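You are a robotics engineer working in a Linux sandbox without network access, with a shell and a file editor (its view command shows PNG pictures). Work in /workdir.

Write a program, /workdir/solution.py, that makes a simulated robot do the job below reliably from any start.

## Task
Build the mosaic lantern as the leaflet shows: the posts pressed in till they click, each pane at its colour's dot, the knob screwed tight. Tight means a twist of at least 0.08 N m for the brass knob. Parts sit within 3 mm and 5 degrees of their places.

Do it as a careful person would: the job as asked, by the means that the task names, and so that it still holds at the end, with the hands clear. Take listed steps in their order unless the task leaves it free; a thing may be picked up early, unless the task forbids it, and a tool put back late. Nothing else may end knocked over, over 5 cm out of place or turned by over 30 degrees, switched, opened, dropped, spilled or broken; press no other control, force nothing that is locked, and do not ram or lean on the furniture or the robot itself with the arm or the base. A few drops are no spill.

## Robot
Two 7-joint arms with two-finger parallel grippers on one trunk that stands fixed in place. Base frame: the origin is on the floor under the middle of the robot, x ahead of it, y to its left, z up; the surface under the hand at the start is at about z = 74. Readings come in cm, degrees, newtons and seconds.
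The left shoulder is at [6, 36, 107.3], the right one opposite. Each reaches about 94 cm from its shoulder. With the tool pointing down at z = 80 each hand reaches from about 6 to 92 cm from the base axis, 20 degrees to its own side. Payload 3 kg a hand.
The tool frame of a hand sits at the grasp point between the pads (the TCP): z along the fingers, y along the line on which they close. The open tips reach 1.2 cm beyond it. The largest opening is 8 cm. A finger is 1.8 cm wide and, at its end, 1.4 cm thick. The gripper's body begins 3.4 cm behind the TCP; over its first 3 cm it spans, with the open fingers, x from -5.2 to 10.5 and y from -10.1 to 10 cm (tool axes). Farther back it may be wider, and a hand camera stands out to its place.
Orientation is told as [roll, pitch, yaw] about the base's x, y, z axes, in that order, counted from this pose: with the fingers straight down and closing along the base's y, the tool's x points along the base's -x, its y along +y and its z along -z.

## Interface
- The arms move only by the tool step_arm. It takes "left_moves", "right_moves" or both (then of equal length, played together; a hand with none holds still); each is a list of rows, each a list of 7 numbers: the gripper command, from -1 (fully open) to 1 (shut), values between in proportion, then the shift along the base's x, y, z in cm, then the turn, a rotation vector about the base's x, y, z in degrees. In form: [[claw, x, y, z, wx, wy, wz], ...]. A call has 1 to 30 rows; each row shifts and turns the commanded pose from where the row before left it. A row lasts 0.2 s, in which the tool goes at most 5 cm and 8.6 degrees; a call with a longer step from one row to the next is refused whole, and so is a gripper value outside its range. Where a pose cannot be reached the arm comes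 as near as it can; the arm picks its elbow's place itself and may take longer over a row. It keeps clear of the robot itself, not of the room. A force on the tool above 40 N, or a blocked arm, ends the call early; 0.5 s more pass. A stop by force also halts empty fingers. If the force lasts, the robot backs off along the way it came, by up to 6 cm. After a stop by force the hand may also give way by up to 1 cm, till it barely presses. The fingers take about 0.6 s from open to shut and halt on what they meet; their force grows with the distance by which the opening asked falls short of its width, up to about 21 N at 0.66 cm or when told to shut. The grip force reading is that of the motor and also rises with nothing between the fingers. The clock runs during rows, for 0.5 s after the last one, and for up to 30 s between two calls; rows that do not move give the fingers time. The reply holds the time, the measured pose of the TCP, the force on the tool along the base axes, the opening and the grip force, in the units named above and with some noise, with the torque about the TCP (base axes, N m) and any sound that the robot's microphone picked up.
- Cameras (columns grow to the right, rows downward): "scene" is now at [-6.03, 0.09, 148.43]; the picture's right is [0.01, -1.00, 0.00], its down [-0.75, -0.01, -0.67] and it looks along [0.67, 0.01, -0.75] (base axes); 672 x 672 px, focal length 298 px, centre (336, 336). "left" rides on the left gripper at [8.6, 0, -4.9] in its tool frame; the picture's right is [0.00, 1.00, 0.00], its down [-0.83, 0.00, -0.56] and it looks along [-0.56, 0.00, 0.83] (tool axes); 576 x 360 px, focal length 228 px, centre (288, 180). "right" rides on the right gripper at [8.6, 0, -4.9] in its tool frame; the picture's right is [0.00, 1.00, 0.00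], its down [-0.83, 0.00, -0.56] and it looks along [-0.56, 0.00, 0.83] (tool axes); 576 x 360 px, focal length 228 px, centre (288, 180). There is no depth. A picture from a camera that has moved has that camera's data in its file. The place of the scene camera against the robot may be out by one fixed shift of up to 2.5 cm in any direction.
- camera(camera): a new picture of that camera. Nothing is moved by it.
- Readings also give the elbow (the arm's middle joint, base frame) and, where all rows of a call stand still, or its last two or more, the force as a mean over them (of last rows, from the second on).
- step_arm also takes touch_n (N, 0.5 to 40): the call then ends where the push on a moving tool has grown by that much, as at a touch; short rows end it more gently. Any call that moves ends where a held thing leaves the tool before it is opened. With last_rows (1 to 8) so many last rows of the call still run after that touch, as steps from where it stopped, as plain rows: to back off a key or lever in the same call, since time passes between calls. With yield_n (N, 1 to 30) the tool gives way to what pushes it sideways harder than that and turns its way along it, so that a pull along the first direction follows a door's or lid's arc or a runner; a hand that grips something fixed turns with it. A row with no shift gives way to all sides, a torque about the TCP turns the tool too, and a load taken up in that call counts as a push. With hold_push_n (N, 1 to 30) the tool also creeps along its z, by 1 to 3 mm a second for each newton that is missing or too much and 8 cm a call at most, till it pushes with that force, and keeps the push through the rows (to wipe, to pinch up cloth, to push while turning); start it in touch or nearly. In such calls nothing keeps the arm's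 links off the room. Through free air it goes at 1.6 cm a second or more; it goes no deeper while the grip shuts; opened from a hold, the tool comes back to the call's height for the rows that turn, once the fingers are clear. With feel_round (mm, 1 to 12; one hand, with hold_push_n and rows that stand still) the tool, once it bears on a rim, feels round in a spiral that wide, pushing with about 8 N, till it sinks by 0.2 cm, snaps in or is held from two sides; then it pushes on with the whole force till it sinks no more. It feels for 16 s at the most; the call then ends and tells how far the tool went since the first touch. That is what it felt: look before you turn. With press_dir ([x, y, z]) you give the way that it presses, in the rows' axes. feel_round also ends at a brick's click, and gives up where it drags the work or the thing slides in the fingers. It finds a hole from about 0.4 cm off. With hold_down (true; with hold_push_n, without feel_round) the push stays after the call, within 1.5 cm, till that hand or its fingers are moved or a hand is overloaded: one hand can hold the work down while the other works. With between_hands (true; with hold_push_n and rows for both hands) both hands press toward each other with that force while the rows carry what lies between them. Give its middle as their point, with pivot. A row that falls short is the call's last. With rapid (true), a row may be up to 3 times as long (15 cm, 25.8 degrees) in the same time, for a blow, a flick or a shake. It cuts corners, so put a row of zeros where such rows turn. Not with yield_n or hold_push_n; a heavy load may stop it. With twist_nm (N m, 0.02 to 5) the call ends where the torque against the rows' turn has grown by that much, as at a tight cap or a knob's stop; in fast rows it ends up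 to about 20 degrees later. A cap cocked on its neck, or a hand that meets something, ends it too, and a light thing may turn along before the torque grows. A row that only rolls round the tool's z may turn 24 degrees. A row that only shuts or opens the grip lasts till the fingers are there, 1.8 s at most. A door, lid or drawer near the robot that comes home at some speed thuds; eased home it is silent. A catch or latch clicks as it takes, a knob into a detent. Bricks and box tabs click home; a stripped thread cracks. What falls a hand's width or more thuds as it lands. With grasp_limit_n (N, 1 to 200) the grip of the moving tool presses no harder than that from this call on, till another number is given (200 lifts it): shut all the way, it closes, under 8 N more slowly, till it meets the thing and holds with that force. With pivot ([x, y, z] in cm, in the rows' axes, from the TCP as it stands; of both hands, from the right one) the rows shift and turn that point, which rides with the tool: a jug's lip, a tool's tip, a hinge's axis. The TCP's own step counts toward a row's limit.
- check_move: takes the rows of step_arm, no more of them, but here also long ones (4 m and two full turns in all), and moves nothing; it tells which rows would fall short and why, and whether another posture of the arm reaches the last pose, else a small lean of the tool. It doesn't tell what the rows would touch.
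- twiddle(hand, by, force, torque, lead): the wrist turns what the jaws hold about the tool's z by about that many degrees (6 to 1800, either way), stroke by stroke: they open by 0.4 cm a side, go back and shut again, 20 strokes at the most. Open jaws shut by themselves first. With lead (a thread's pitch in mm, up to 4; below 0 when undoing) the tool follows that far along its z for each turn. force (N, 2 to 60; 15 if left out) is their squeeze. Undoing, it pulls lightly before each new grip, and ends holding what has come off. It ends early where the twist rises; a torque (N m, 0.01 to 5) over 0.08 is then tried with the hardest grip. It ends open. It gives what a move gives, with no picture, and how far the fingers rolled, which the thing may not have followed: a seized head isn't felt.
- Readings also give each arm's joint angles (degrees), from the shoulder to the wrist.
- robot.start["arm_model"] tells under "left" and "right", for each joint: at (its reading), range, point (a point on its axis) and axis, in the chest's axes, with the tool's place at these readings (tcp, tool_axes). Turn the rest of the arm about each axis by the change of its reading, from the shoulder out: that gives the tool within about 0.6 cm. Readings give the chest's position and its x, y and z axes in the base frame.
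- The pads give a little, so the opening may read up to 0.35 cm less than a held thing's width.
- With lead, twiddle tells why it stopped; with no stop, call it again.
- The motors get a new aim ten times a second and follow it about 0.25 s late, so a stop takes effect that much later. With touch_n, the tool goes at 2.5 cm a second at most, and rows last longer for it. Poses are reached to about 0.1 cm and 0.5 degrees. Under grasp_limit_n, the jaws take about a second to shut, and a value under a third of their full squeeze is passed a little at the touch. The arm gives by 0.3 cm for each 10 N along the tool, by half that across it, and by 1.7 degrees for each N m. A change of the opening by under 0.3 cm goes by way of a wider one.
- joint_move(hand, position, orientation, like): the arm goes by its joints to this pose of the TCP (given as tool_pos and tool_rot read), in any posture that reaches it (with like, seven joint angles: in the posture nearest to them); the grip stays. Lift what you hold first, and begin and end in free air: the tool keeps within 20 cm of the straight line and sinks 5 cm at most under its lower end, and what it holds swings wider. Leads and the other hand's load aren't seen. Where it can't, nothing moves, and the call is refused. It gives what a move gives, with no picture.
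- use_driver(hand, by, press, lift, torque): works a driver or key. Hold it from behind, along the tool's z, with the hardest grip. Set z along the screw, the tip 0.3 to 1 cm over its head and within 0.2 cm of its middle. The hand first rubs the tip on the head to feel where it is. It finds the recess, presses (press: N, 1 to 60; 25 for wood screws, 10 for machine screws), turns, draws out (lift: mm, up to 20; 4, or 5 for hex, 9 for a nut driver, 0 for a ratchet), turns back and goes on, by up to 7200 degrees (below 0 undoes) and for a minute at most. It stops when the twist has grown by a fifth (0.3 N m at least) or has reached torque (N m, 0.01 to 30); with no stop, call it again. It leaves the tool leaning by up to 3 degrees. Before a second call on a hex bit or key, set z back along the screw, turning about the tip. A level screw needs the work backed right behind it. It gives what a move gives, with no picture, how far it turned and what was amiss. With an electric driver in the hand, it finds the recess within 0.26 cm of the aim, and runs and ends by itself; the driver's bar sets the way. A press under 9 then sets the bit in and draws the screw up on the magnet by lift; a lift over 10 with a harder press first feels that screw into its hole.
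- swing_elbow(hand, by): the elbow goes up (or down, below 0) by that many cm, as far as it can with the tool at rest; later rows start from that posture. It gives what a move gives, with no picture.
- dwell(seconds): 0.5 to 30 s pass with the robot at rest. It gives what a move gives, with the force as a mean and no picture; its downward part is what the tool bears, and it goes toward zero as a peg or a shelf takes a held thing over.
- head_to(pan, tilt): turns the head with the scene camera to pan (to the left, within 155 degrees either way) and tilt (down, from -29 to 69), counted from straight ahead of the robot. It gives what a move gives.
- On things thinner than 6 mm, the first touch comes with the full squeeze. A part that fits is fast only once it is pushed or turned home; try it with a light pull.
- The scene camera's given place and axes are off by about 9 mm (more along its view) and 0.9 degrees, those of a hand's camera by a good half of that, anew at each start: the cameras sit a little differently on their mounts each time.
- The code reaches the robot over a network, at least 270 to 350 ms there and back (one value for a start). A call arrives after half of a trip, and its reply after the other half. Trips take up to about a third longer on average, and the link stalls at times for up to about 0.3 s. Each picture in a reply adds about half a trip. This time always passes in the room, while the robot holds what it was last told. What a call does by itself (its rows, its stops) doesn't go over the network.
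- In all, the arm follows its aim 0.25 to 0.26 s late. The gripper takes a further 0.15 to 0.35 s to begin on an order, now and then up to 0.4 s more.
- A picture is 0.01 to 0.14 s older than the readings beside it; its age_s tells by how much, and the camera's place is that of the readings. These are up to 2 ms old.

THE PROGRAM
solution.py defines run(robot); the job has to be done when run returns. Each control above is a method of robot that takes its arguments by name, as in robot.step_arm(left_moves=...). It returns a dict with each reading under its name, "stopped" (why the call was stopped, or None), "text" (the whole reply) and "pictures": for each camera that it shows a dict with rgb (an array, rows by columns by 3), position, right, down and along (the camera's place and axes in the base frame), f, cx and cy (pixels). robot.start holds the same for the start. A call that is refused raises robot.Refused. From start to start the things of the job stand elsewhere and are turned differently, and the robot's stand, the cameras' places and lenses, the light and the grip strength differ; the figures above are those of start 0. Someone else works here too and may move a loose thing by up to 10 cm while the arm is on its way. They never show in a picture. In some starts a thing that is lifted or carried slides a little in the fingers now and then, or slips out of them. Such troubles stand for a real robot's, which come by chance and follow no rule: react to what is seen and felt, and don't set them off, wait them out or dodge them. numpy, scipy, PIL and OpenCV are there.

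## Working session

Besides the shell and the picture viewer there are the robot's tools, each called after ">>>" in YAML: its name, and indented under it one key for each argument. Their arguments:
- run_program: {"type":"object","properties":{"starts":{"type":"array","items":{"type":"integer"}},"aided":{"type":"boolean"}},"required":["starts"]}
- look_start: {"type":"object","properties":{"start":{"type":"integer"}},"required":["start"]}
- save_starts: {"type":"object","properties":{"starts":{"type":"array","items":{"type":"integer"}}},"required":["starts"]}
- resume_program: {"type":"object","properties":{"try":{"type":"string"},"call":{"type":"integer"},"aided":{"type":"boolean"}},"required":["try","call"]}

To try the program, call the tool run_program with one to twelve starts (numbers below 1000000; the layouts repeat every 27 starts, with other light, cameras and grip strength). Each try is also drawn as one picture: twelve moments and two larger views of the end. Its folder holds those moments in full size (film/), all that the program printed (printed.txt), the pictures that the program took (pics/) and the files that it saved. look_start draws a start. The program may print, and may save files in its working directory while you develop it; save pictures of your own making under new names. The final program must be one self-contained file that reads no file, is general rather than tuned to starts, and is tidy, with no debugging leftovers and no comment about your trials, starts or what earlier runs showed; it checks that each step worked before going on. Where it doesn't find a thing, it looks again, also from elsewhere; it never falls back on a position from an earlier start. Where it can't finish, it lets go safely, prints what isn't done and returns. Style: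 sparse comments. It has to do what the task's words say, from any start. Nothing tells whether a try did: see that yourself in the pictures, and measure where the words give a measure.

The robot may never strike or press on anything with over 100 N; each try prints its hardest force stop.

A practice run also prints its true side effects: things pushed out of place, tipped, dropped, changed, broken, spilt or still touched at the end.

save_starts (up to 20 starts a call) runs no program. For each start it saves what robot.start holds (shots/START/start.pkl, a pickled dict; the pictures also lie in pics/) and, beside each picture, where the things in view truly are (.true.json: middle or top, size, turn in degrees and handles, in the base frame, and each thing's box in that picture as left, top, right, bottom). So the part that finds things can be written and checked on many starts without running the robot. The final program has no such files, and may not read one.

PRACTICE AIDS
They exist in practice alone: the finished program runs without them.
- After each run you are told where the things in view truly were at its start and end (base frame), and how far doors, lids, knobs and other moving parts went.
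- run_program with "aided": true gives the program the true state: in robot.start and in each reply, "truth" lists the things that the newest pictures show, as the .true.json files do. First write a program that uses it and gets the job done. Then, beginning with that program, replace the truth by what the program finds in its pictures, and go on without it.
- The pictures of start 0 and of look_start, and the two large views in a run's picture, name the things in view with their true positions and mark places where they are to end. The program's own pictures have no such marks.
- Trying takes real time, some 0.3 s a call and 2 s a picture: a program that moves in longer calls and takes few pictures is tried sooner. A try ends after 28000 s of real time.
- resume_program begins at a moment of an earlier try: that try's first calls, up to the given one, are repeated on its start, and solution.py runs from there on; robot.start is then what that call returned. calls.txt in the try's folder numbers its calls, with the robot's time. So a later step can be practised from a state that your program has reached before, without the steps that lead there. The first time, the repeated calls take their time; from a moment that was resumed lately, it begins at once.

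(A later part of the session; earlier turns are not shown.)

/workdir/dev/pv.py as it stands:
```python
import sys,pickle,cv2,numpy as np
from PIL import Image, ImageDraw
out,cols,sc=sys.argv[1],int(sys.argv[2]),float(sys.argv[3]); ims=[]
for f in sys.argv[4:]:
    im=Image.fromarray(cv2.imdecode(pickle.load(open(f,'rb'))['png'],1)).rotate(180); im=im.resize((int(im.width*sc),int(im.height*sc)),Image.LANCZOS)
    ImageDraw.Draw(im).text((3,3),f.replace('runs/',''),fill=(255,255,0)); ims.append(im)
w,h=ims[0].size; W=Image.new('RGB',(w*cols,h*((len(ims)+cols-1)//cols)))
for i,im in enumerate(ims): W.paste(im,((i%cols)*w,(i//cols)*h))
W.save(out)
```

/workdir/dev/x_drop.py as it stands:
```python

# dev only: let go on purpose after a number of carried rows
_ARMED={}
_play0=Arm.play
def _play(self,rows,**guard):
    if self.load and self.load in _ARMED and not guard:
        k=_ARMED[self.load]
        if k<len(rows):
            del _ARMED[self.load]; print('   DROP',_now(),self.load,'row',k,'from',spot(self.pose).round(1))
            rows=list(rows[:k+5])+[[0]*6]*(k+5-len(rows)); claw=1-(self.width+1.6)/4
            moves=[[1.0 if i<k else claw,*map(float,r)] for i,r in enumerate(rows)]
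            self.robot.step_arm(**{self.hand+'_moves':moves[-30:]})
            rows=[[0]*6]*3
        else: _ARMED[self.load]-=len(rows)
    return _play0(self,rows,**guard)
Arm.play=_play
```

>>> run_program:
  starts: [24,25,26,27,28,29,30,31,32,33]
  aided: true

```text
start 24: the program ran to its end; ended at 272 s after 138 calls; force stops 0; side effects: none; picture: runs/030_start24/film.png
truly, at the start (base frame, cm): lantern base middle [66.0, -0.3, 74.9], turned 64.0 degrees; pillar candle middle [61.1, 16.9, 77.3], turned -131.0 degrees; lantern roof middle [74.3, -17.0, 77.2], turned -132.0 degrees; yellow mosaic pane middle [82.9, 35.4, 79.4], turned 0.0 degrees; green mosaic pane middle [82.9, 39.0, 79.4], turned 0.0 degrees; purple mosaic pane middle [82.9, 31.8, 79.4], turned 0.0 degrees; yellow mosaic pane middle [82.9, 24.6, 79.4], turned 0.0 degrees; green mosaic pane middle [82.9, 21.0, 79.4], turned 0.0 degrees; purple mosaic pane middle [82.9, 28.2, 79.4], turned 0.0 degrees; brass knob middle [58.2, -11.7, 75.3], turned 118.0 degrees; brass post middle [64.1, 30.1, 79.8], turned -78.0 degrees; brass post middle [65.2, 25.2, 79.8], turned -78.0 degrees; brass post middle [66.2, 20.3, 79.8], turned -78.0 degrees; brass post middle [69.0, 31.1, 79.8], turned -78.0 degrees; brass post middle [70.1, 26.3, 79.8], turned -78.0 degrees; brass post middle [71.1, 21.4, 79.8], turned -78.0 degrees
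truly, at the end (base frame, cm): lantern base middle [66.0, -0.3, 74.9], turned 64.0 degrees; pillar candle middle [61.1, 16.9, 77.3], turned -131.0 degrees; lantern roof middle [74.3, -17.0, 77.2], turned -132.0 degrees; yellow mosaic pane middle [73.2, 29.1, 75.5], turned -94.0 degrees; green mosaic pane middle [82.9, 39.0, 79.4], turned 0.0 degrees; purple mosaic pane middle [83.0, 31.8, 79.4], turned 0.0 degrees; yellow mosaic pane middle [82.9, 24.6, 79.4], turned 0.0 degrees; green mosaic pane middle [82.9, 21.0, 79.4], turned 0.0 degrees; purple mosaic pane middle [82.9, 28.2, 79.4], turned 0.0 degrees; brass knob middle [58.3, -11.7, 75.3], turned 118.0 degrees; brass post middle [64.1, 30.1, 79.8], turned -78.0 degrees; brass post middle [65.2, 25.2, 79.8], turned -77.0 degrees; brass post middle [66.2, 20.4, 79.8], turned -77.0 degrees; brass post middle [69.2, 25.3, 76.3], turned -132.0 degrees; brass post middle [70.1, 26.2, 79.8], turned -78.0 degrees; brass post middle [71.1, 21.4, 79.8], turned -78.0 degrees
   DROP 94.5 post row 6 from [68.9 31.2 85.3]
   DROP 144.3 yellow pane row 5 from [83.  35.4 85.3]
   DROP 164.3 purple pane row 1 from [82.9 31.8 85.2]
the knob cannot be brought to its place
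   DROP 183.9 knob row 1 from [ 58.2 -11.8  77.9]
pillar candle [61.1, 16.9, 77.3] tilt 0 [74.0, 80.6]
yellow mosaic pane [73.2, 29.1, 75.5] tilt 76 [74.0, 77.0]
purple mosaic pane [83.0, 31.8, 79.4] tilt 3 [74.4, 84.4]
brass knob [58.3, -11.7, 75.3] tilt 0 [74.0, 76.7]
brass post [69.2, 25.3, 76.3] tilt 90 [75.6, 77.1]

start 25: the program ran to its end; ended at 266 s after 136 calls; force stops 0; side effects: none; picture: runs/030_start25/film.png
truly, at the start (base frame, cm): lantern base middle [75.4, 6.8, 74.9], turned -91.0 degrees; pillar candle middle [60.4, -4.2, 77.3], turned 93.0 degrees; lantern roof middle [81.3, -13.0, 77.2], turned -112.0 degrees; yellow mosaic pane middle [82.9, 35.4, 79.4], turned 0.0 degrees; green mosaic pane middle [82.9, 39.0, 79.4], turned 0.0 degrees; purple mosaic pane middle [82.9, 31.8, 79.4], turned 0.0 degrees; yellow mosaic pane middle [82.9, 24.6, 79.4], turned 0.0 degrees; green mosaic pane middle [82.9, 21.0, 79.4], turned 0.0 degrees; purple mosaic pane middle [82.9, 28.2, 79.4], turned 0.0 degrees; brass knob middle [59.6, -13.6, 75.3], turned 142.0 degrees; brass post middle [58.3, 28.0, 79.8], turned -58.0 degrees; brass post middle [61.0, 23.8, 79.8], turned -58.0 degrees; brass post middle [63.7, 19.5, 79.8], turned -58.0 degrees; brass post middle [62.5, 30.7, 79.8], turned -58.0 degrees; brass post middle [65.2, 26.4, 79.8], turned -58.0 degrees; brass post middle [67.9, 22.2, 79.8], turned -58.0 degrees
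truly, at the end (base frame, cm): lantern base middle [75.4, 6.8, 74.9], turned -91.0 degrees; pillar candle middle [65.8, -7.1, 75.9], turned 62.0 degrees; lantern roof middle [81.3, -13.0, 77.2], turned -112.0 degrees; yellow mosaic pane middle [83.0, 35.5, 79.4], turned 0.0 degrees; green mosaic pane middle [82.9, 39.0, 79.4], turned 0.0 degrees; purple mosaic pane middle [83.0, 31.8, 79.4], turned 0.0 degrees; yellow mosaic pane middle [83.0, 24.8, 79.4], turned 0.0 degrees; green mosaic pane middle [83.0, 21.1, 79.4], turned 0.0 degrees; purple mosaic pane middle [83.0, 28.2, 79.4], turned 0.0 degrees; brass knob middle [59.6, -13.6, 75.3], turned 142.0 degrees; brass post middle [58.3, 28.0, 79.8], turned -58.0 degrees; brass post middle [67.8, 17.2, 75.7], turned 166.0 degrees; brass post middle [63.6, 19.6, 79.8], turned -55.0 degrees; brass post middle [62.5, 30.7, 79.8], turned -60.0 degrees; brass post middle [65.2, 26.4, 79.8], turned -58.0 degrees; brass post middle [67.9, 22.2, 79.8], turned -58.0 degrees
   DROP 89.8 post row 5 from [60.9 23.9 85.1]
   DROP 141.1 green pane row 0 from [82.9 21.3 85.3]
the yellow pane cannot be brought to its place
   DROP 158.5 yellow pane row 2 from [82.8 35.6 85.3]
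   DROP 178.7 candle row 4 from [60.4 -4.1 80. ]
pillar candle [65.8, -7.1, 75.9] tilt 90 [73.3, 78.5]
yellow mosaic pane [83.0, 35.5, 79.4] tilt 0 [74.4, 84.4]
green mosaic pane [83.0, 21.1, 79.4] tilt 0 [74.4, 84.4]
brass knob [59.6, -13.6, 75.3] tilt 0 [74.0, 76.7]
brass post [67.8, 17.2, 75.7] tilt 104 [73.9, 77.6]

start 26: the program ran to its end; ended at 264 s after 140 calls; force stops 0; side effects: none; picture: runs/030_start26/film.png
truly, at the start (base frame, cm): lantern base middle [76.4, -5.5, 74.9], turned -93.0 degrees; pillar candle middle [59.2, -9.9, 77.3], turned -79.0 degrees; lantern roof middle [77.4, -28.7, 77.2], turned -103.0 degrees; yellow mosaic pane middle [82.9, 21.3, 79.4], turned 0.0 degrees; green mosaic pane middle [82.9, 24.9, 79.4], turned 0.0 degrees; purple mosaic pane middle [82.9, 17.7, 79.4], turned 0.0 degrees; yellow mosaic pane middle [82.9, 10.5, 79.4], turned 0.0 degrees; green mosaic pane middle [82.9, 6.9, 79.4], turned 0.0 degrees; purple mosaic pane middle [82.9, 14.1, 79.4], turned 0.0 degrees; brass knob middle [59.5, -26.9, 75.3], turned 142.0 degrees; brass post middle [60.9, 15.2, 79.8], turned -68.0 degrees; brass post middle [62.8, 10.6, 79.8], turned -68.0 degrees; brass post middle [64.6, 5.9, 79.8], turned -68.0 degrees; brass post middle [65.6, 17.1, 79.8], turned -68.0 degrees; brass post middle [67.4, 12.4, 79.8], turned -68.0 degrees; brass post middle [69.3, 7.8, 79.8], turned -68.0 degrees
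truly, at the end (base frame, cm): lantern base middle [76.4, -5.5, 74.9], turned -93.0 degrees; pillar candle middle [60.1, -9.6, 77.3], turned -79.0 degrees; lantern roof middle [77.4, -28.7, 77.2], turned -103.0 degrees; yellow mosaic pane middle [82.9, 21.3, 79.4], turned 0.0 degrees; green mosaic pane middle [82.9, 24.9, 79.4], turned 0.0 degrees; purple mosaic pane middle [82.9, 17.7, 79.4], turned 0.0 degrees; yellow mosaic pane middle [82.9, 10.5, 79.4], turned 0.0 degrees; green mosaic pane middle [82.9, 7.1, 79.4], turned 0.0 degrees; purple mosaic pane middle [82.9, 14.5, 79.4], turned 0.0 degrees; brass knob middle [59.5, -26.9, 75.3], turned 142.0 degrees; brass post middle [60.9, 15.2, 79.8], turned -68.0 degrees; brass post middle [62.8, 10.6, 79.8], turned -68.0 degrees; brass post middle [64.7, 6.0, 79.8], turned -68.0 degrees; brass post middle [66.1, 7.5, 76.3], turned -1.0 degrees; brass post middle [67.4, 12.4, 79.8], turned -68.0 degrees; brass post middle [69.3, 7.8, 79.8], turned -68.0 degrees
   DROP 86.4 post row 5 from [65.5 17.1 85.1]
   DROP 135.8 green pane row 3 from [83.   7.1 85.3]
the yellow pane cannot be brought to its place
   DROP 155.8 yellow pane row 2 from [82.7 10.7 85.2]
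   DROP 178.6 candle row 0 from [59.2 -9.9 80. ]
pillar candle [60.1, -9.6, 77.3] tilt 0 [74.0, 80.6]
yellow mosaic pane [82.9, 10.5, 79.4] tilt 2 [74.4, 84.4]
green mosaic pane [82.9, 7.1, 79.4] tilt 0 [74.4, 84.4]
brass knob [59.5, -26.9, 75.3] tilt 0 [74.0, 76.7]
brass post [66.1, 7.5, 76.3] tilt 90 [75.6, 77.1]

start 27: the program ran to its end; ended at 260 s after 136 calls; force stops 0; side effects: none; picture: runs/030_start27/film.png
truly, at the start (base frame, cm): lantern base middle [74.0, -8.1, 74.9], turned -100.0 degrees; pillar candle middle [64.9, -31.8, 77.3], turned 14.0 degrees; lantern roof middle [79.4, -25.4, 77.2], turned -90.0 degrees; yellow mosaic pane middle [82.9, 21.3, 79.4], turned 0.0 degrees; green mosaic pane middle [82.9, 24.9, 79.4], turned 0.0 degrees; purple mosaic pane middle [82.9, 17.7, 79.4], turned 0.0 degrees; yellow mosaic pane middle [82.9, 10.5, 79.4], turned 0.0 degrees; green mosaic pane middle [82.9, 6.9, 79.4], turned 0.0 degrees; purple mosaic pane middle [82.9, 14.1, 79.4], turned 0.0 degrees; brass knob middle [62.4, -15.0, 75.3], turned 48.0 degrees; brass post middle [63.8, 21.9, 79.8], turned -54.0 degrees; brass post middle [66.7, 17.9, 79.8], turned -54.0 degrees; brass post middle [69.6, 13.8, 79.8], turned -54.0 degrees; brass post middle [67.8, 24.8, 79.8], turned -54.0 degrees; brass post middle [70.7, 20.8, 79.8], turned -54.0 degrees; brass post middle [73.7, 16.7, 79.8], turned -54.0 degrees
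truly, at the end (base frame, cm): lantern base middle [74.0, -8.1, 74.9], turned -100.0 degrees; pillar candle middle [64.9, -31.8, 77.3], turned 14.0 degrees; lantern roof middle [79.4, -25.4, 77.2], turned -90.0 degrees; yellow mosaic pane middle [76.5, 21.7, 77.3], turned 180.0 degrees; green mosaic pane middle [82.9, 25.3, 79.4], turned 0.0 degrees; purple mosaic pane middle [82.9, 18.0, 79.4], turned 0.0 degrees; yellow mosaic pane middle [82.9, 10.7, 79.4], turned 0.0 degrees; green mosaic pane middle [82.9, 6.7, 79.4], turned 0.0 degrees; purple mosaic pane middle [79.9, 7.9, 80.5], turned 16.0 degrees; brass knob middle [62.4, -14.9, 75.3], turned 48.0 degrees; brass post middle [63.8, 21.9, 79.8], turned -54.0 degrees; brass post middle [66.7, 17.9, 79.8], turned -54.0 degrees; brass post middle [69.6, 13.8, 79.8], turned -54.0 degrees; brass post middle [67.8, 24.8, 79.8], turned -54.0 degrees; brass post middle [70.8, 20.8, 79.8], turned -62.0 degrees; brass post middle [73.7, 16.8, 79.8], turned -54.0 degrees
   DROP 87.6 post row 4 from [70.8 20.9 85.3]
   DROP 134.5 yellow pane row 1 from [82.9 21.4 85.2]
   DROP 152.9 purple pane row 6 from [82.9 14.2 85.3]
the knob cannot be brought to its place
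   DROP 173.8 knob row 5 from [ 62.4 -15.1  77.9]
pillar candle [64.9, -31.8, 77.3] tilt 0 [74.0, 80.6]
yellow mosaic pane [76.5, 21.7, 77.3] tilt 104 [74.0, 80.6]
purple mosaic pane [79.9, 7.9, 80.5] tilt 20 [75.6, 85.5]
brass knob [62.4, -14.9, 75.3] tilt 0 [74.0, 76.7]
brass post [70.8, 20.8, 79.8] tilt 0 [74.7, 85.0]

start 28: the program ran to its end; ended at 216 s after 110 calls; force stops 0; side effects: wl post on the floor; picture: runs/030_start28/film.png
truly, at the start (base frame, cm): lantern base middle [76.9, -1.7, 74.9], turned -84.0 degrees; pillar candle middle [69.2, -27.8, 77.3], turned 46.0 degrees; lantern roof middle [79.4, -18.4, 77.2], turned -90.0 degrees; yellow mosaic pane middle [82.9, 28.4, 79.4], turned 0.0 degrees; green mosaic pane middle [82.9, 32.0, 79.4], turned 0.0 degrees; purple mosaic pane middle [82.9, 24.8, 79.4], turned 0.0 degrees; yellow mosaic pane middle [82.9, 17.6, 79.4], turned 0.0 degrees; green mosaic pane middle [82.9, 14.0, 79.4], turned 0.0 degrees; purple mosaic pane middle [82.9, 21.2, 79.4], turned 0.0 degrees; brass knob middle [72.4, -32.9, 75.3], turned 115.0 degrees; brass post middle [67.7, 23.1, 79.8], turned -113.0 degrees; brass post middle [65.7, 18.5, 79.8], turned -113.0 degrees; brass post middle [63.7, 13.9, 79.8], turned -113.0 degrees; brass post middle [72.3, 21.1, 79.8], turned -113.0 degrees; brass post middle [70.3, 16.5, 79.8], turned -113.0 degrees; brass post middle [68.3, 11.9, 79.8], turned -113.0 degrees
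truly, at the end (base frame, cm): lantern base middle [76.9, -1.7, 74.9], turned -84.0 degrees; pillar candle middle [69.2, -27.8, 77.3], turned 46.0 degrees; lantern roof middle [79.4, -18.4, 77.2], turned -90.0 degrees; yellow mosaic pane middle [82.9, 28.4, 79.4], turned 0.0 degrees; green mosaic pane middle [82.9, 32.0, 79.4], turned 0.0 degrees; purple mosaic pane middle [82.9, 24.8, 79.4], turned 0.0 degrees; yellow mosaic pane middle [82.9, 17.6, 79.4], turned 0.0 degrees; green mosaic pane middle [82.9, 14.0, 79.4], turned 0.0 degrees; purple mosaic pane middle [82.9, 21.2, 79.4], turned 0.0 degrees; brass knob middle [72.3, -32.9, 75.3], turned 115.0 degrees; brass post middle [67.7, 23.1, 79.8], turned -113.0 degrees; brass post middle [65.7, 18.5, 79.8], turned -113.0 degrees; brass post middle [38.7, 12.9, 0.6], turned 137.0 degrees; brass post middle [72.3, 21.1, 79.8], turned -113.0 degrees; brass post middle [70.3, 16.5, 79.8], turned -113.0 degrees; brass post middle [68.3, 11.9, 79.8], turned -113.0 degrees
   DROP 89.9 post row 2 from [63.7 13.9 85.2]
no hand can get at the purple pane
no hand can get at the yellow pane
the knob cannot be brought to its place
   DROP 137.5 knob row 0 from [ 72.4 -32.9  78. ]
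pillar candle [69.2, -27.8, 77.3] tilt 0 [74.0, 80.6]
purple mosaic pane [82.9, 24.8, 79.4] tilt 2 [74.4, 84.4]
yellow mosaic pane [82.9, 17.6, 79.4] tilt 2 [74.4, 84.4]
brass knob [72.3, -32.9, 75.3] tilt 0 [74.0, 76.7]
brass post [38.7, 12.9, 0.6] tilt 90 [-0.2, 1.3]

start 29: the program ran to its end; ended at 223 s after 114 calls; force stops 0; side effects: none; picture: runs/030_start29/film.png
truly, at the start (base frame, cm): lantern base middle [75.9, 0.8, 74.9], turned -91.0 degrees; pillar candle middle [58.8, -12.2, 77.3], turned 75.0 degrees; lantern roof middle [74.3, -25.9, 77.2], turned -50.0 degrees; yellow mosaic pane middle [82.9, 28.4, 79.4], turned 0.0 degrees; green mosaic pane middle [82.9, 32.0, 79.4], turned 0.0 degrees; purple mosaic pane middle [82.9, 24.8, 79.4], turned 0.0 degrees; yellow mosaic pane middle [82.9, 17.6, 79.4], turned 0.0 degrees; green mosaic pane middle [82.9, 14.0, 79.4], turned 0.0 degrees; purple mosaic pane middle [82.9, 21.2, 79.4], turned 0.0 degrees; brass knob middle [60.7, -19.2, 75.3], turned 28.0 degrees; brass post middle [62.2, 29.2, 79.8], turned -83.0 degrees; brass post middle [62.8, 24.3, 79.8], turned -83.0 degrees; brass post middle [63.4, 19.3, 79.8], turned -83.0 degrees; brass post middle [67.1, 29.9, 79.8], turned -83.0 degrees; brass post middle [67.8, 24.9, 79.8], turned -83.0 degrees; brass post middle [68.4, 20.0, 79.8], turned -83.0 degrees
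truly, at the end (base frame, cm): lantern base middle [75.9, 0.8, 74.9], turned -91.0 degrees; pillar candle middle [58.8, -12.2, 77.3], turned 75.0 degrees; lantern roof middle [74.3, -25.9, 77.2], turned -50.0 degrees; yellow mosaic pane middle [82.9, 28.4, 79.4], turned 0.0 degrees; green mosaic pane middle [82.9, 32.0, 79.4], turned 0.0 degrees; purple mosaic pane middle [82.9, 24.8, 79.4], turned 0.0 degrees; yellow mosaic pane middle [82.9, 17.6, 79.4], turned 0.0 degrees; green mosaic pane middle [82.9, 14.0, 79.4], turned 0.0 degrees; purple mosaic pane middle [82.9, 21.2, 79.4], turned 0.0 degrees; brass knob middle [60.6, -19.1, 75.3], turned 28.0 degrees; brass post middle [62.2, 29.2, 79.8], turned -83.0 degrees; brass post middle [62.8, 24.3, 79.8], turned -95.0 degrees; brass post middle [63.4, 19.3, 79.8], turned -83.0 degrees; brass post middle [67.1, 29.9, 79.8], turned -83.0 degrees; brass post middle [67.8, 24.9, 79.8], turned -83.0 degrees; brass post middle [68.4, 20.0, 79.8], turned -83.0 degrees
   DROP 90.8 post row 2 from [62.6 24.2 85.2]
no hand can get at the green pane
no hand can get at the yellow pane
the knob cannot be brought to its place
   DROP 136.6 knob row 2 from [ 60.7 -19.2  78.2]
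pillar candle [58.8, -12.2, 77.3] tilt 0 [74.0, 80.6]
yellow mosaic pane [82.9, 28.4, 79.4] tilt 2 [74.4, 84.4]
green mosaic pane [82.9, 32.0, 79.4] tilt 2 [74.4, 84.4]
brass knob [60.6, -19.1, 75.3] tilt 0 [74.0, 76.7]
brass post [62.8, 24.3, 79.8] tilt 0 [74.7, 85.0]

start 30: the program ran to its end; ended at 231 s after 114 calls; force stops 0; side effects: none; picture: runs/030_start30/film.png
truly, at the start (base frame, cm): lantern base middle [76.0, -3.2, 74.9], turned -83.0 degrees; pillar candle middle [56.3, -11.3, 77.3], turned 122.0 degrees; lantern roof middle [78.9, -22.8, 77.2], turned -123.0 degrees; yellow mosaic pane middle [82.9, 28.4, 79.4], turned 0.0 degrees; green mosaic pane middle [82.9, 32.0, 79.4], turned 0.0 degrees; purple mosaic pane middle [82.9, 24.8, 79.4], turned 0.0 degrees; yellow mosaic pane middle [82.9, 17.6, 79.4], turned 0.0 degrees; green mosaic pane middle [82.9, 14.0, 79.4], turned 0.0 degrees; purple mosaic pane middle [82.9, 21.2, 79.4], turned 0.0 degrees; brass knob middle [59.4, -22.6, 75.3], turned 88.0 degrees; brass post middle [65.0, 30.5, 79.8], turned -64.0 degrees; brass post middle [67.2, 26.0, 79.8], turned -64.0 degrees; brass post middle [69.3, 21.5, 79.8], turned -64.0 degrees; brass post middle [69.5, 32.6, 79.8], turned -64.0 degrees; brass post middle [71.7, 28.1, 79.8], turned -64.0 degrees; brass post middle [73.8, 23.6, 79.8], turned -64.0 degrees
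truly, at the end (base frame, cm): lantern base middle [76.0, -3.2, 74.9], turned -83.0 degrees; pillar candle middle [56.3, -11.3, 77.3], turned 122.0 degrees; lantern roof middle [78.9, -22.8, 77.2], turned -123.0 degrees; yellow mosaic pane middle [82.9, 28.4, 79.4], turned 0.0 degrees; green mosaic pane middle [82.9, 32.0, 79.4], turned 0.0 degrees; purple mosaic pane middle [82.9, 24.8, 79.4], turned 0.0 degrees; yellow mosaic pane middle [82.9, 17.6, 79.4], turned 0.0 degrees; green mosaic pane middle [82.9, 14.0, 79.4], turned 0.0 degrees; purple mosaic pane middle [82.9, 21.2, 79.4], turned 0.0 degrees; brass knob middle [56.9, -15.8, 75.3], turned 65.0 degrees; brass post middle [55.7, 20.5, 74.5], turned 63.0 degrees; brass post middle [67.2, 26.0, 79.8], turned -64.0 degrees; brass post middle [69.3, 21.5, 79.8], turned -64.0 degrees; brass post middle [69.5, 32.6, 79.8], turned -64.0 degrees; brass post middle [71.7, 28.1, 79.8], turned -64.0 degrees; brass post middle [73.8, 23.6, 79.8], turned -64.0 degrees
   DROP 95.8 post row 0 from [65.1 30.4 85.2]
no hand can get at the yellow pane
no hand can get at the green pane
the knob cannot be brought to its place
   DROP 140.9 knob row 1 from [ 59.5 -22.5  78. ]
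pillar candle [56.3, -11.3, 77.3] tilt 0 [74.0, 80.6]
yellow mosaic pane [82.9, 28.4, 79.4] tilt 2 [74.4, 84.4]
green mosaic pane [82.9, 14.0, 79.4] tilt 2 [74.4, 84.4]
brass knob [56.9, -15.8, 75.3] tilt 67 [73.2, 77.3]
brass post [55.7, 20.5, 74.5] tilt 90 [73.8, 75.3]

start 31: the program ran to its end; ended at 222 s after 112 calls; force stops 0; side effects: none; picture: runs/030_start31/film.png
truly, at the start (base frame, cm): lantern base middle [76.9, 2.0, 74.9], turned -75.0 degrees; pillar candle middle [63.0, -9.1, 77.3], turned 34.0 degrees; lantern roof middle [73.2, -26.1, 77.2], turned -145.0 degrees; yellow mosaic pane middle [82.9, 28.4, 79.4], turned 0.0 degrees; green mosaic pane middle [82.9, 32.0, 79.4], turned 0.0 degrees; purple mosaic pane middle [82.9, 24.8, 79.4], turned 0.0 degrees; yellow mosaic pane middle [82.9, 17.6, 79.4], turned 0.0 degrees; green mosaic pane middle [82.9, 14.0, 79.4], turned 0.0 degrees; purple mosaic pane middle [82.9, 21.2, 79.4], turned 0.0 degrees; brass knob middle [67.8, -14.0, 75.3], turned -126.0 degrees; brass post middle [64.8, 30.5, 79.8], turned -92.0 degrees; brass post middle [64.6, 25.5, 79.8], turned -92.0 degrees; brass post middle [64.4, 20.5, 79.8], turned -92.0 degrees; brass post middle [69.8, 30.3, 79.8], turned -92.0 degrees; brass post middle [69.6, 25.3, 79.8], turned -92.0 degrees; brass post middle [69.4, 20.3, 79.8], turned -92.0 degrees
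truly, at the end (base frame, cm): lantern base middle [76.9, 2.0, 74.9], turned -75.0 degrees; pillar candle middle [63.0, -9.1, 77.3], turned 34.0 degrees; lantern roof middle [73.2, -26.1, 77.2], turned -145.0 degrees; yellow mosaic pane middle [82.9, 28.4, 79.4], turned 0.0 degrees; green mosaic pane middle [82.9, 32.0, 79.4], turned 0.0 degrees; purple mosaic pane middle [82.9, 24.8, 79.4], turned 0.0 degrees; yellow mosaic pane middle [82.9, 17.6, 79.4], turned 0.0 degrees; green mosaic pane middle [82.9, 14.0, 79.4], turned 0.0 degrees; purple mosaic pane middle [82.9, 21.2, 79.4], turned 0.0 degrees; brass knob middle [67.8, -14.0, 75.3], turned -126.0 degrees; brass post middle [64.8, 30.6, 79.8], turned -90.0 degrees; brass post middle [64.6, 25.6, 79.8], turned -92.0 degrees; brass post middle [64.4, 20.6, 79.8], turned -92.0 degrees; brass post middle [69.8, 30.4, 79.8], turned -92.0 degrees; brass post middle [69.6, 25.4, 79.8], turned -92.0 degrees; brass post middle [69.4, 20.4, 79.8], turned -92.0 degrees
   DROP 89.2 post row 3 from [64.8 30.6 85.1]
no hand can get at the yellow pane
no hand can get at the purple pane
the knob cannot be brought to its place
   DROP 134.1 knob row 4 from [ 67.8 -13.9  78. ]
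pillar candle [63.0, -9.1, 77.3] tilt 0 [74.0, 80.6]
yellow mosaic pane [82.9, 28.4, 79.4] tilt 2 [74.4, 84.4]
purple mosaic pane [82.9, 24.8, 79.4] tilt 2 [74.4, 84.4]
brass knob [67.8, -14.0, 75.3] tilt 0 [74.0, 76.7]
brass post [64.8, 30.6, 79.8] tilt 0 [74.7, 85.0]

start 32: the program ran to its end; ended at 227 s after 114 calls; force stops 0; side effects: none; picture: runs/030_start32/film.png
truly, at the start (base frame, cm): lantern base middle [76.4, 1.6, 74.9], turned -90.0 degrees; pillar candle middle [58.0, 3.7, 77.3], turned -54.0 degrees; lantern roof middle [75.1, -23.3, 77.2], turned -92.0 degrees; yellow mosaic pane middle [82.9, 28.4, 79.4], turned 0.0 degrees; green mosaic pane middle [82.9, 32.0, 79.4], turned 0.0 degrees; purple mosaic pane middle [82.9, 24.8, 79.4], turned 0.0 degrees; yellow mosaic pane middle [82.9, 17.6, 79.4], turned 0.0 degrees; green mosaic pane middle [82.9, 14.0, 79.4], turned 0.0 degrees; purple mosaic pane middle [82.9, 21.2, 79.4], turned 0.0 degrees; brass knob middle [67.5, -10.9, 75.3], turned 94.0 degrees; brass post middle [63.0, 25.5, 79.8], turned -97.0 degrees; brass post middle [62.4, 20.6, 79.8], turned -97.0 degrees; brass post middle [61.8, 15.6, 79.8], turned -97.0 degrees; brass post middle [67.9, 24.9, 79.8], turned -97.0 degrees; brass post middle [67.3, 20.0, 79.8], turned -97.0 degrees; brass post middle [66.7, 15.0, 79.8], turned -97.0 degrees
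truly, at the end (base frame, cm): lantern base middle [76.4, 1.6, 74.9], turned -90.0 degrees; pillar candle middle [58.0, 3.7, 77.3], turned -54.0 degrees; lantern roof middle [75.1, -23.3, 77.2], turned -92.0 degrees; yellow mosaic pane middle [82.9, 28.4, 79.4], turned 0.0 degrees; green mosaic pane middle [82.9, 32.0, 79.4], turned 0.0 degrees; purple mosaic pane middle [82.9, 24.8, 79.4], turned 0.0 degrees; yellow mosaic pane middle [82.9, 17.6, 79.4], turned 0.0 degrees; green mosaic pane middle [82.9, 14.0, 79.4], turned 0.0 degrees; purple mosaic pane middle [82.9, 21.2, 79.4], turned 0.0 degrees; brass knob middle [65.1, -14.5, 75.3], turned 91.0 degrees; brass post middle [63.0, 25.5, 79.8], turned -97.0 degrees; brass post middle [62.4, 20.6, 79.8], turned -99.0 degrees; brass post middle [61.8, 15.6, 79.8], turned -97.0 degrees; brass post middle [67.9, 24.9, 79.8], turned -97.0 degrees; brass post middle [67.3, 20.0, 79.8], turned -97.0 degrees; brass post middle [66.7, 15.0, 79.8], turned -97.0 degrees
   DROP 92.0 post row 2 from [62.2 20.4 85.3]
no hand can get at the green pane
no hand can get at the purple pane
the knob cannot be brought to its place
   DROP 139.1 knob row 7 from [ 67.5 -10.9  78. ]
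pillar candle [58.0, 3.7, 77.3] tilt 0 [74.0, 80.6]
green mosaic pane [82.9, 14.0, 79.4] tilt 2 [74.4, 84.4]
purple mosaic pane [82.9, 21.2, 79.4] tilt 2 [74.4, 84.4]
brass knob [65.1, -14.5, 75.3] tilt 0 [74.0, 76.7]
brass post [62.4, 20.6, 79.8] tilt 0 [74.7, 85.0]

start 33: the program ran to its end; ended at 268 s after 139 calls; force stops 0; side effects: none; picture: runs/030_start33/film.png
truly, at the start (base frame, cm): lantern base middle [77.1, -10.1, 74.9], turned -97.0 degrees; pillar candle middle [58.0, -16.5, 77.3], turned 155.0 degrees; lantern roof middle [79.4, -25.4, 77.2], turned -90.0 degrees; yellow mosaic pane middle [82.9, 21.3, 79.4], turned 0.0 degrees; green mosaic pane middle [82.9, 24.9, 79.4], turned 0.0 degrees; purple mosaic pane middle [82.9, 17.7, 79.4], turned 0.0 degrees; yellow mosaic pane middle [82.9, 10.5, 79.4], turned 0.0 degrees; green mosaic pane middle [82.9, 6.9, 79.4], turned 0.0 degrees; purple mosaic pane middle [82.9, 14.1, 79.4], turned 0.0 degrees; brass knob middle [56.9, -31.9, 75.3], turned 56.0 degrees; brass post middle [62.9, 12.2, 79.8], turned -95.0 degrees; brass post middle [62.5, 7.2, 79.8], turned -95.0 degrees; brass post middle [62.0, 2.2, 79.8], turned -95.0 degrees; brass post middle [67.9, 11.7, 79.8], turned -95.0 degrees; brass post middle [67.5, 6.7, 79.8], turned -95.0 degrees; brass post middle [67.0, 1.8, 79.8], turned -95.0 degrees
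truly, at the end (base frame, cm): lantern base middle [77.1, -10.1, 74.9], turned -97.0 degrees; pillar candle middle [58.0, -16.5, 77.3], turned 155.0 degrees; lantern roof middle [79.4, -25.4, 77.2], turned -90.0 degrees; yellow mosaic pane middle [82.9, 21.2, 79.4], turned 0.0 degrees; green mosaic pane middle [81.7, 21.6, 80.8], turned -2.0 degrees; purple mosaic pane middle [82.9, 17.9, 79.4], turned 0.0 degrees; yellow mosaic pane middle [82.9, 10.5, 79.4], turned 0.0 degrees; green mosaic pane middle [82.9, 6.9, 79.4], turned 0.0 degrees; purple mosaic pane middle [82.9, 14.1, 79.4], turned 0.0 degrees; brass knob middle [56.9, -29.8, 75.3], turned 59.0 degrees; brass post middle [62.9, 12.2, 79.8], turned -95.0 degrees; brass post middle [62.5, 7.2, 79.8], turned -91.0 degrees; brass post middle [62.0, 2.2, 79.8], turned -95.0 degrees; brass post middle [67.9, 11.7, 79.8], turned -95.0 degrees; brass post middle [67.5, 6.7, 79.8], turned -95.0 degrees; brass post middle [67.0, 1.8, 79.8], turned -95.0 degrees
   DROP 95.2 post row 2 from [62.3  7.1 85.2]
   DROP 140.6 purple pane row 3 from [83.  14.3 85.3]
   DROP 161.5 green pane row 5 from [83.  25.2 85.3]
the knob cannot be brought to its place
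   DROP 182.1 knob row 6 from [ 56.8 -32.1  78. ]
pillar candle [58.0, -16.5, 77.3] tilt 0 [74.0, 80.6]
green mosaic pane [81.7, 21.6, 80.8] tilt 4 [75.8, 85.8]
purple mosaic pane [82.9, 14.1, 79.4] tilt 3 [74.4, 84.4]
brass knob [56.9, -29.8, 75.3] tilt 0 [74.0, 76.7]
brass post [62.5, 7.2, 79.8] tilt 0 [74.7, 85.0]
```

```bash
cd /workdir
for s in 24 25 27 33; do ls runs/030_start$s/*.pkl | tail -18 | sed 's/.*\///' | tr '\n' ' '; echo; done; python dev/pv.py /tmp/a.png 3 1 runs/030_start24/v036* runs/030_start24/v04[05]* runs/030_start25/v03[4]* runs/030_start25/v039* runs/030_start25/v047* runs/030_start27/v036* runs/030_start27/v04[13]* runs/030_start33/v036* runs/030_start33/v04[01]*
```

```text
v025_reach_for.pkl v026_reach_for.pkl v027_overview.pkl v028_overview.pkl v029_overview.pkl v030_overview.pkl v031_overview.pkl v032_overview.pkl v033_run.pkl v034_run.pkl v035_run.pkl v036_run.pkl v037_run.pkl v038_run.pkl v039_run.pkl v040_run.pkl v041_run.pkl v042_run.pkl 
v025_reach_for.pkl v026_reach_for.pkl v027_overview.pkl v028_overview.pkl v029_overview.pkl v030_overview.pkl v031_overview.pkl v032_overview.pkl v033_run.pkl v034_run.pkl v035_run.pkl v036_run.pkl v037_run.pkl v038_run.pkl v039_run.pkl v040_run.pkl v041_run.pkl v042_run.pkl 
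v025_reach_for.pkl v026_reach_for.pkl v027_overview.pkl v028_overview.pkl v029_overview.pkl v030_overview.pkl v031_overview.pkl v032_overview.pkl v033_run.pkl v034_run.pkl v035_run.pkl v036_run.pkl v037_run.pkl v038_run.pkl v039_run.pkl v040_run.pkl v041_run.pkl v042_run.pkl 
v025_reach_for.pkl v026_reach_for.pkl v027_overview.pkl v028_overview.pkl v029_overview.pkl v030_overview.pkl v031_overview.pkl v032_overview.pkl v033_run.pkl v034_run.pkl v035_run.pkl v036_run.pkl v037_run.pkl v038_run.pkl v039_run.pkl v040_run.pkl v041_run.pkl v042_run.pkl Traceback (most recent call last):
  File "/workdir/dev/pv.py", line 5, in <module>
    im=Image.fromarray(cv2.imdecode(pickle.load(open(f,'rb'))['png'],1)).rotate(180); im=im.resize((int(im.width*sc),int(im.height*sc)),Image.LANCZOS)
                                                ~~~~^^^^^^^^
FileNotFoundError: [Errno 2] No such file or directory: 'runs/030_start25/v047*'
```

View /tmp/a.png

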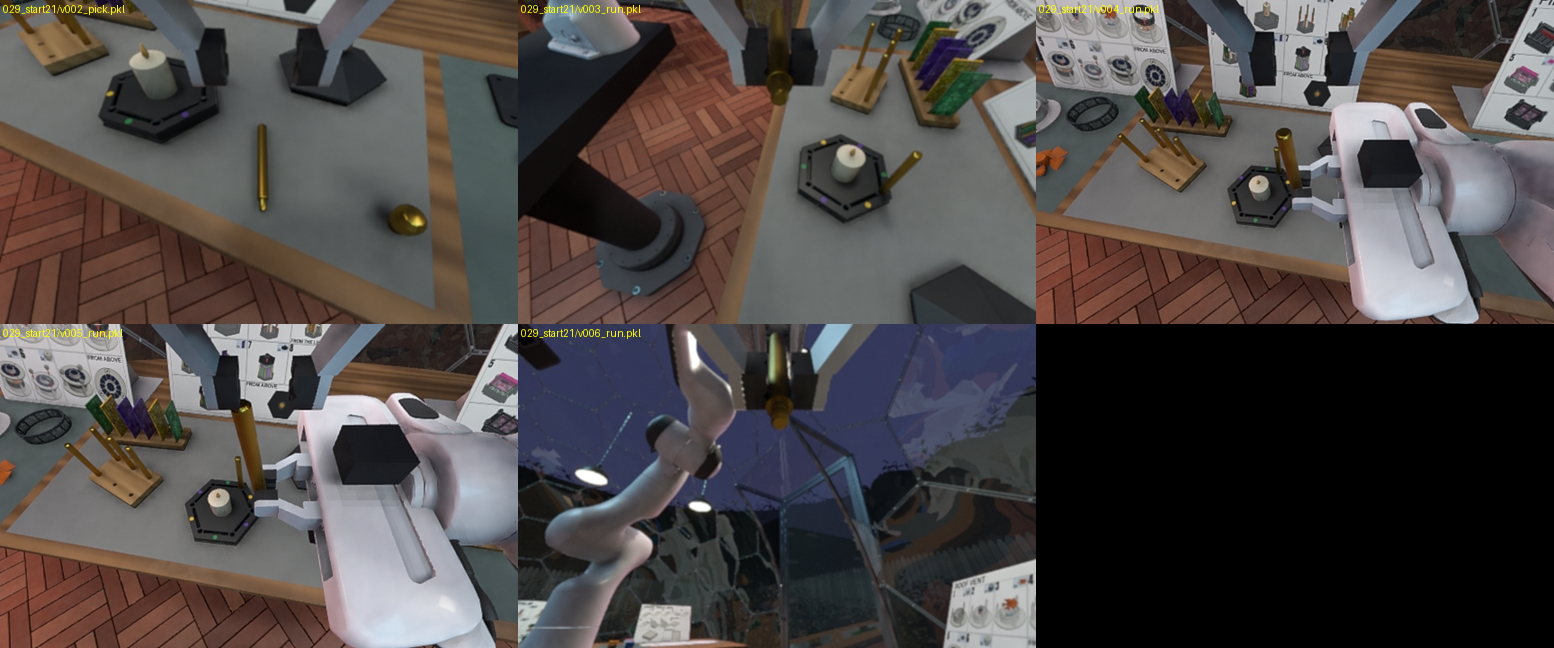

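```bash
cd /workdir && python dev/pv.py /tmp/a.png 3 1 runs/030_start24/v027* runs/030_start24/v03[5]* runs/030_start24/v042* runs/030_start25/v03[3]* runs/030_start25/v041* runs/030_start26/v041* runs/030_start27/v035* runs/030_start27/v03[78]* runs/030_start33/v035* runs/030_start33/v036* $(ls runs/030_start30/*.pkl | tail -3 | head -1)
```

```text
(no output)
```

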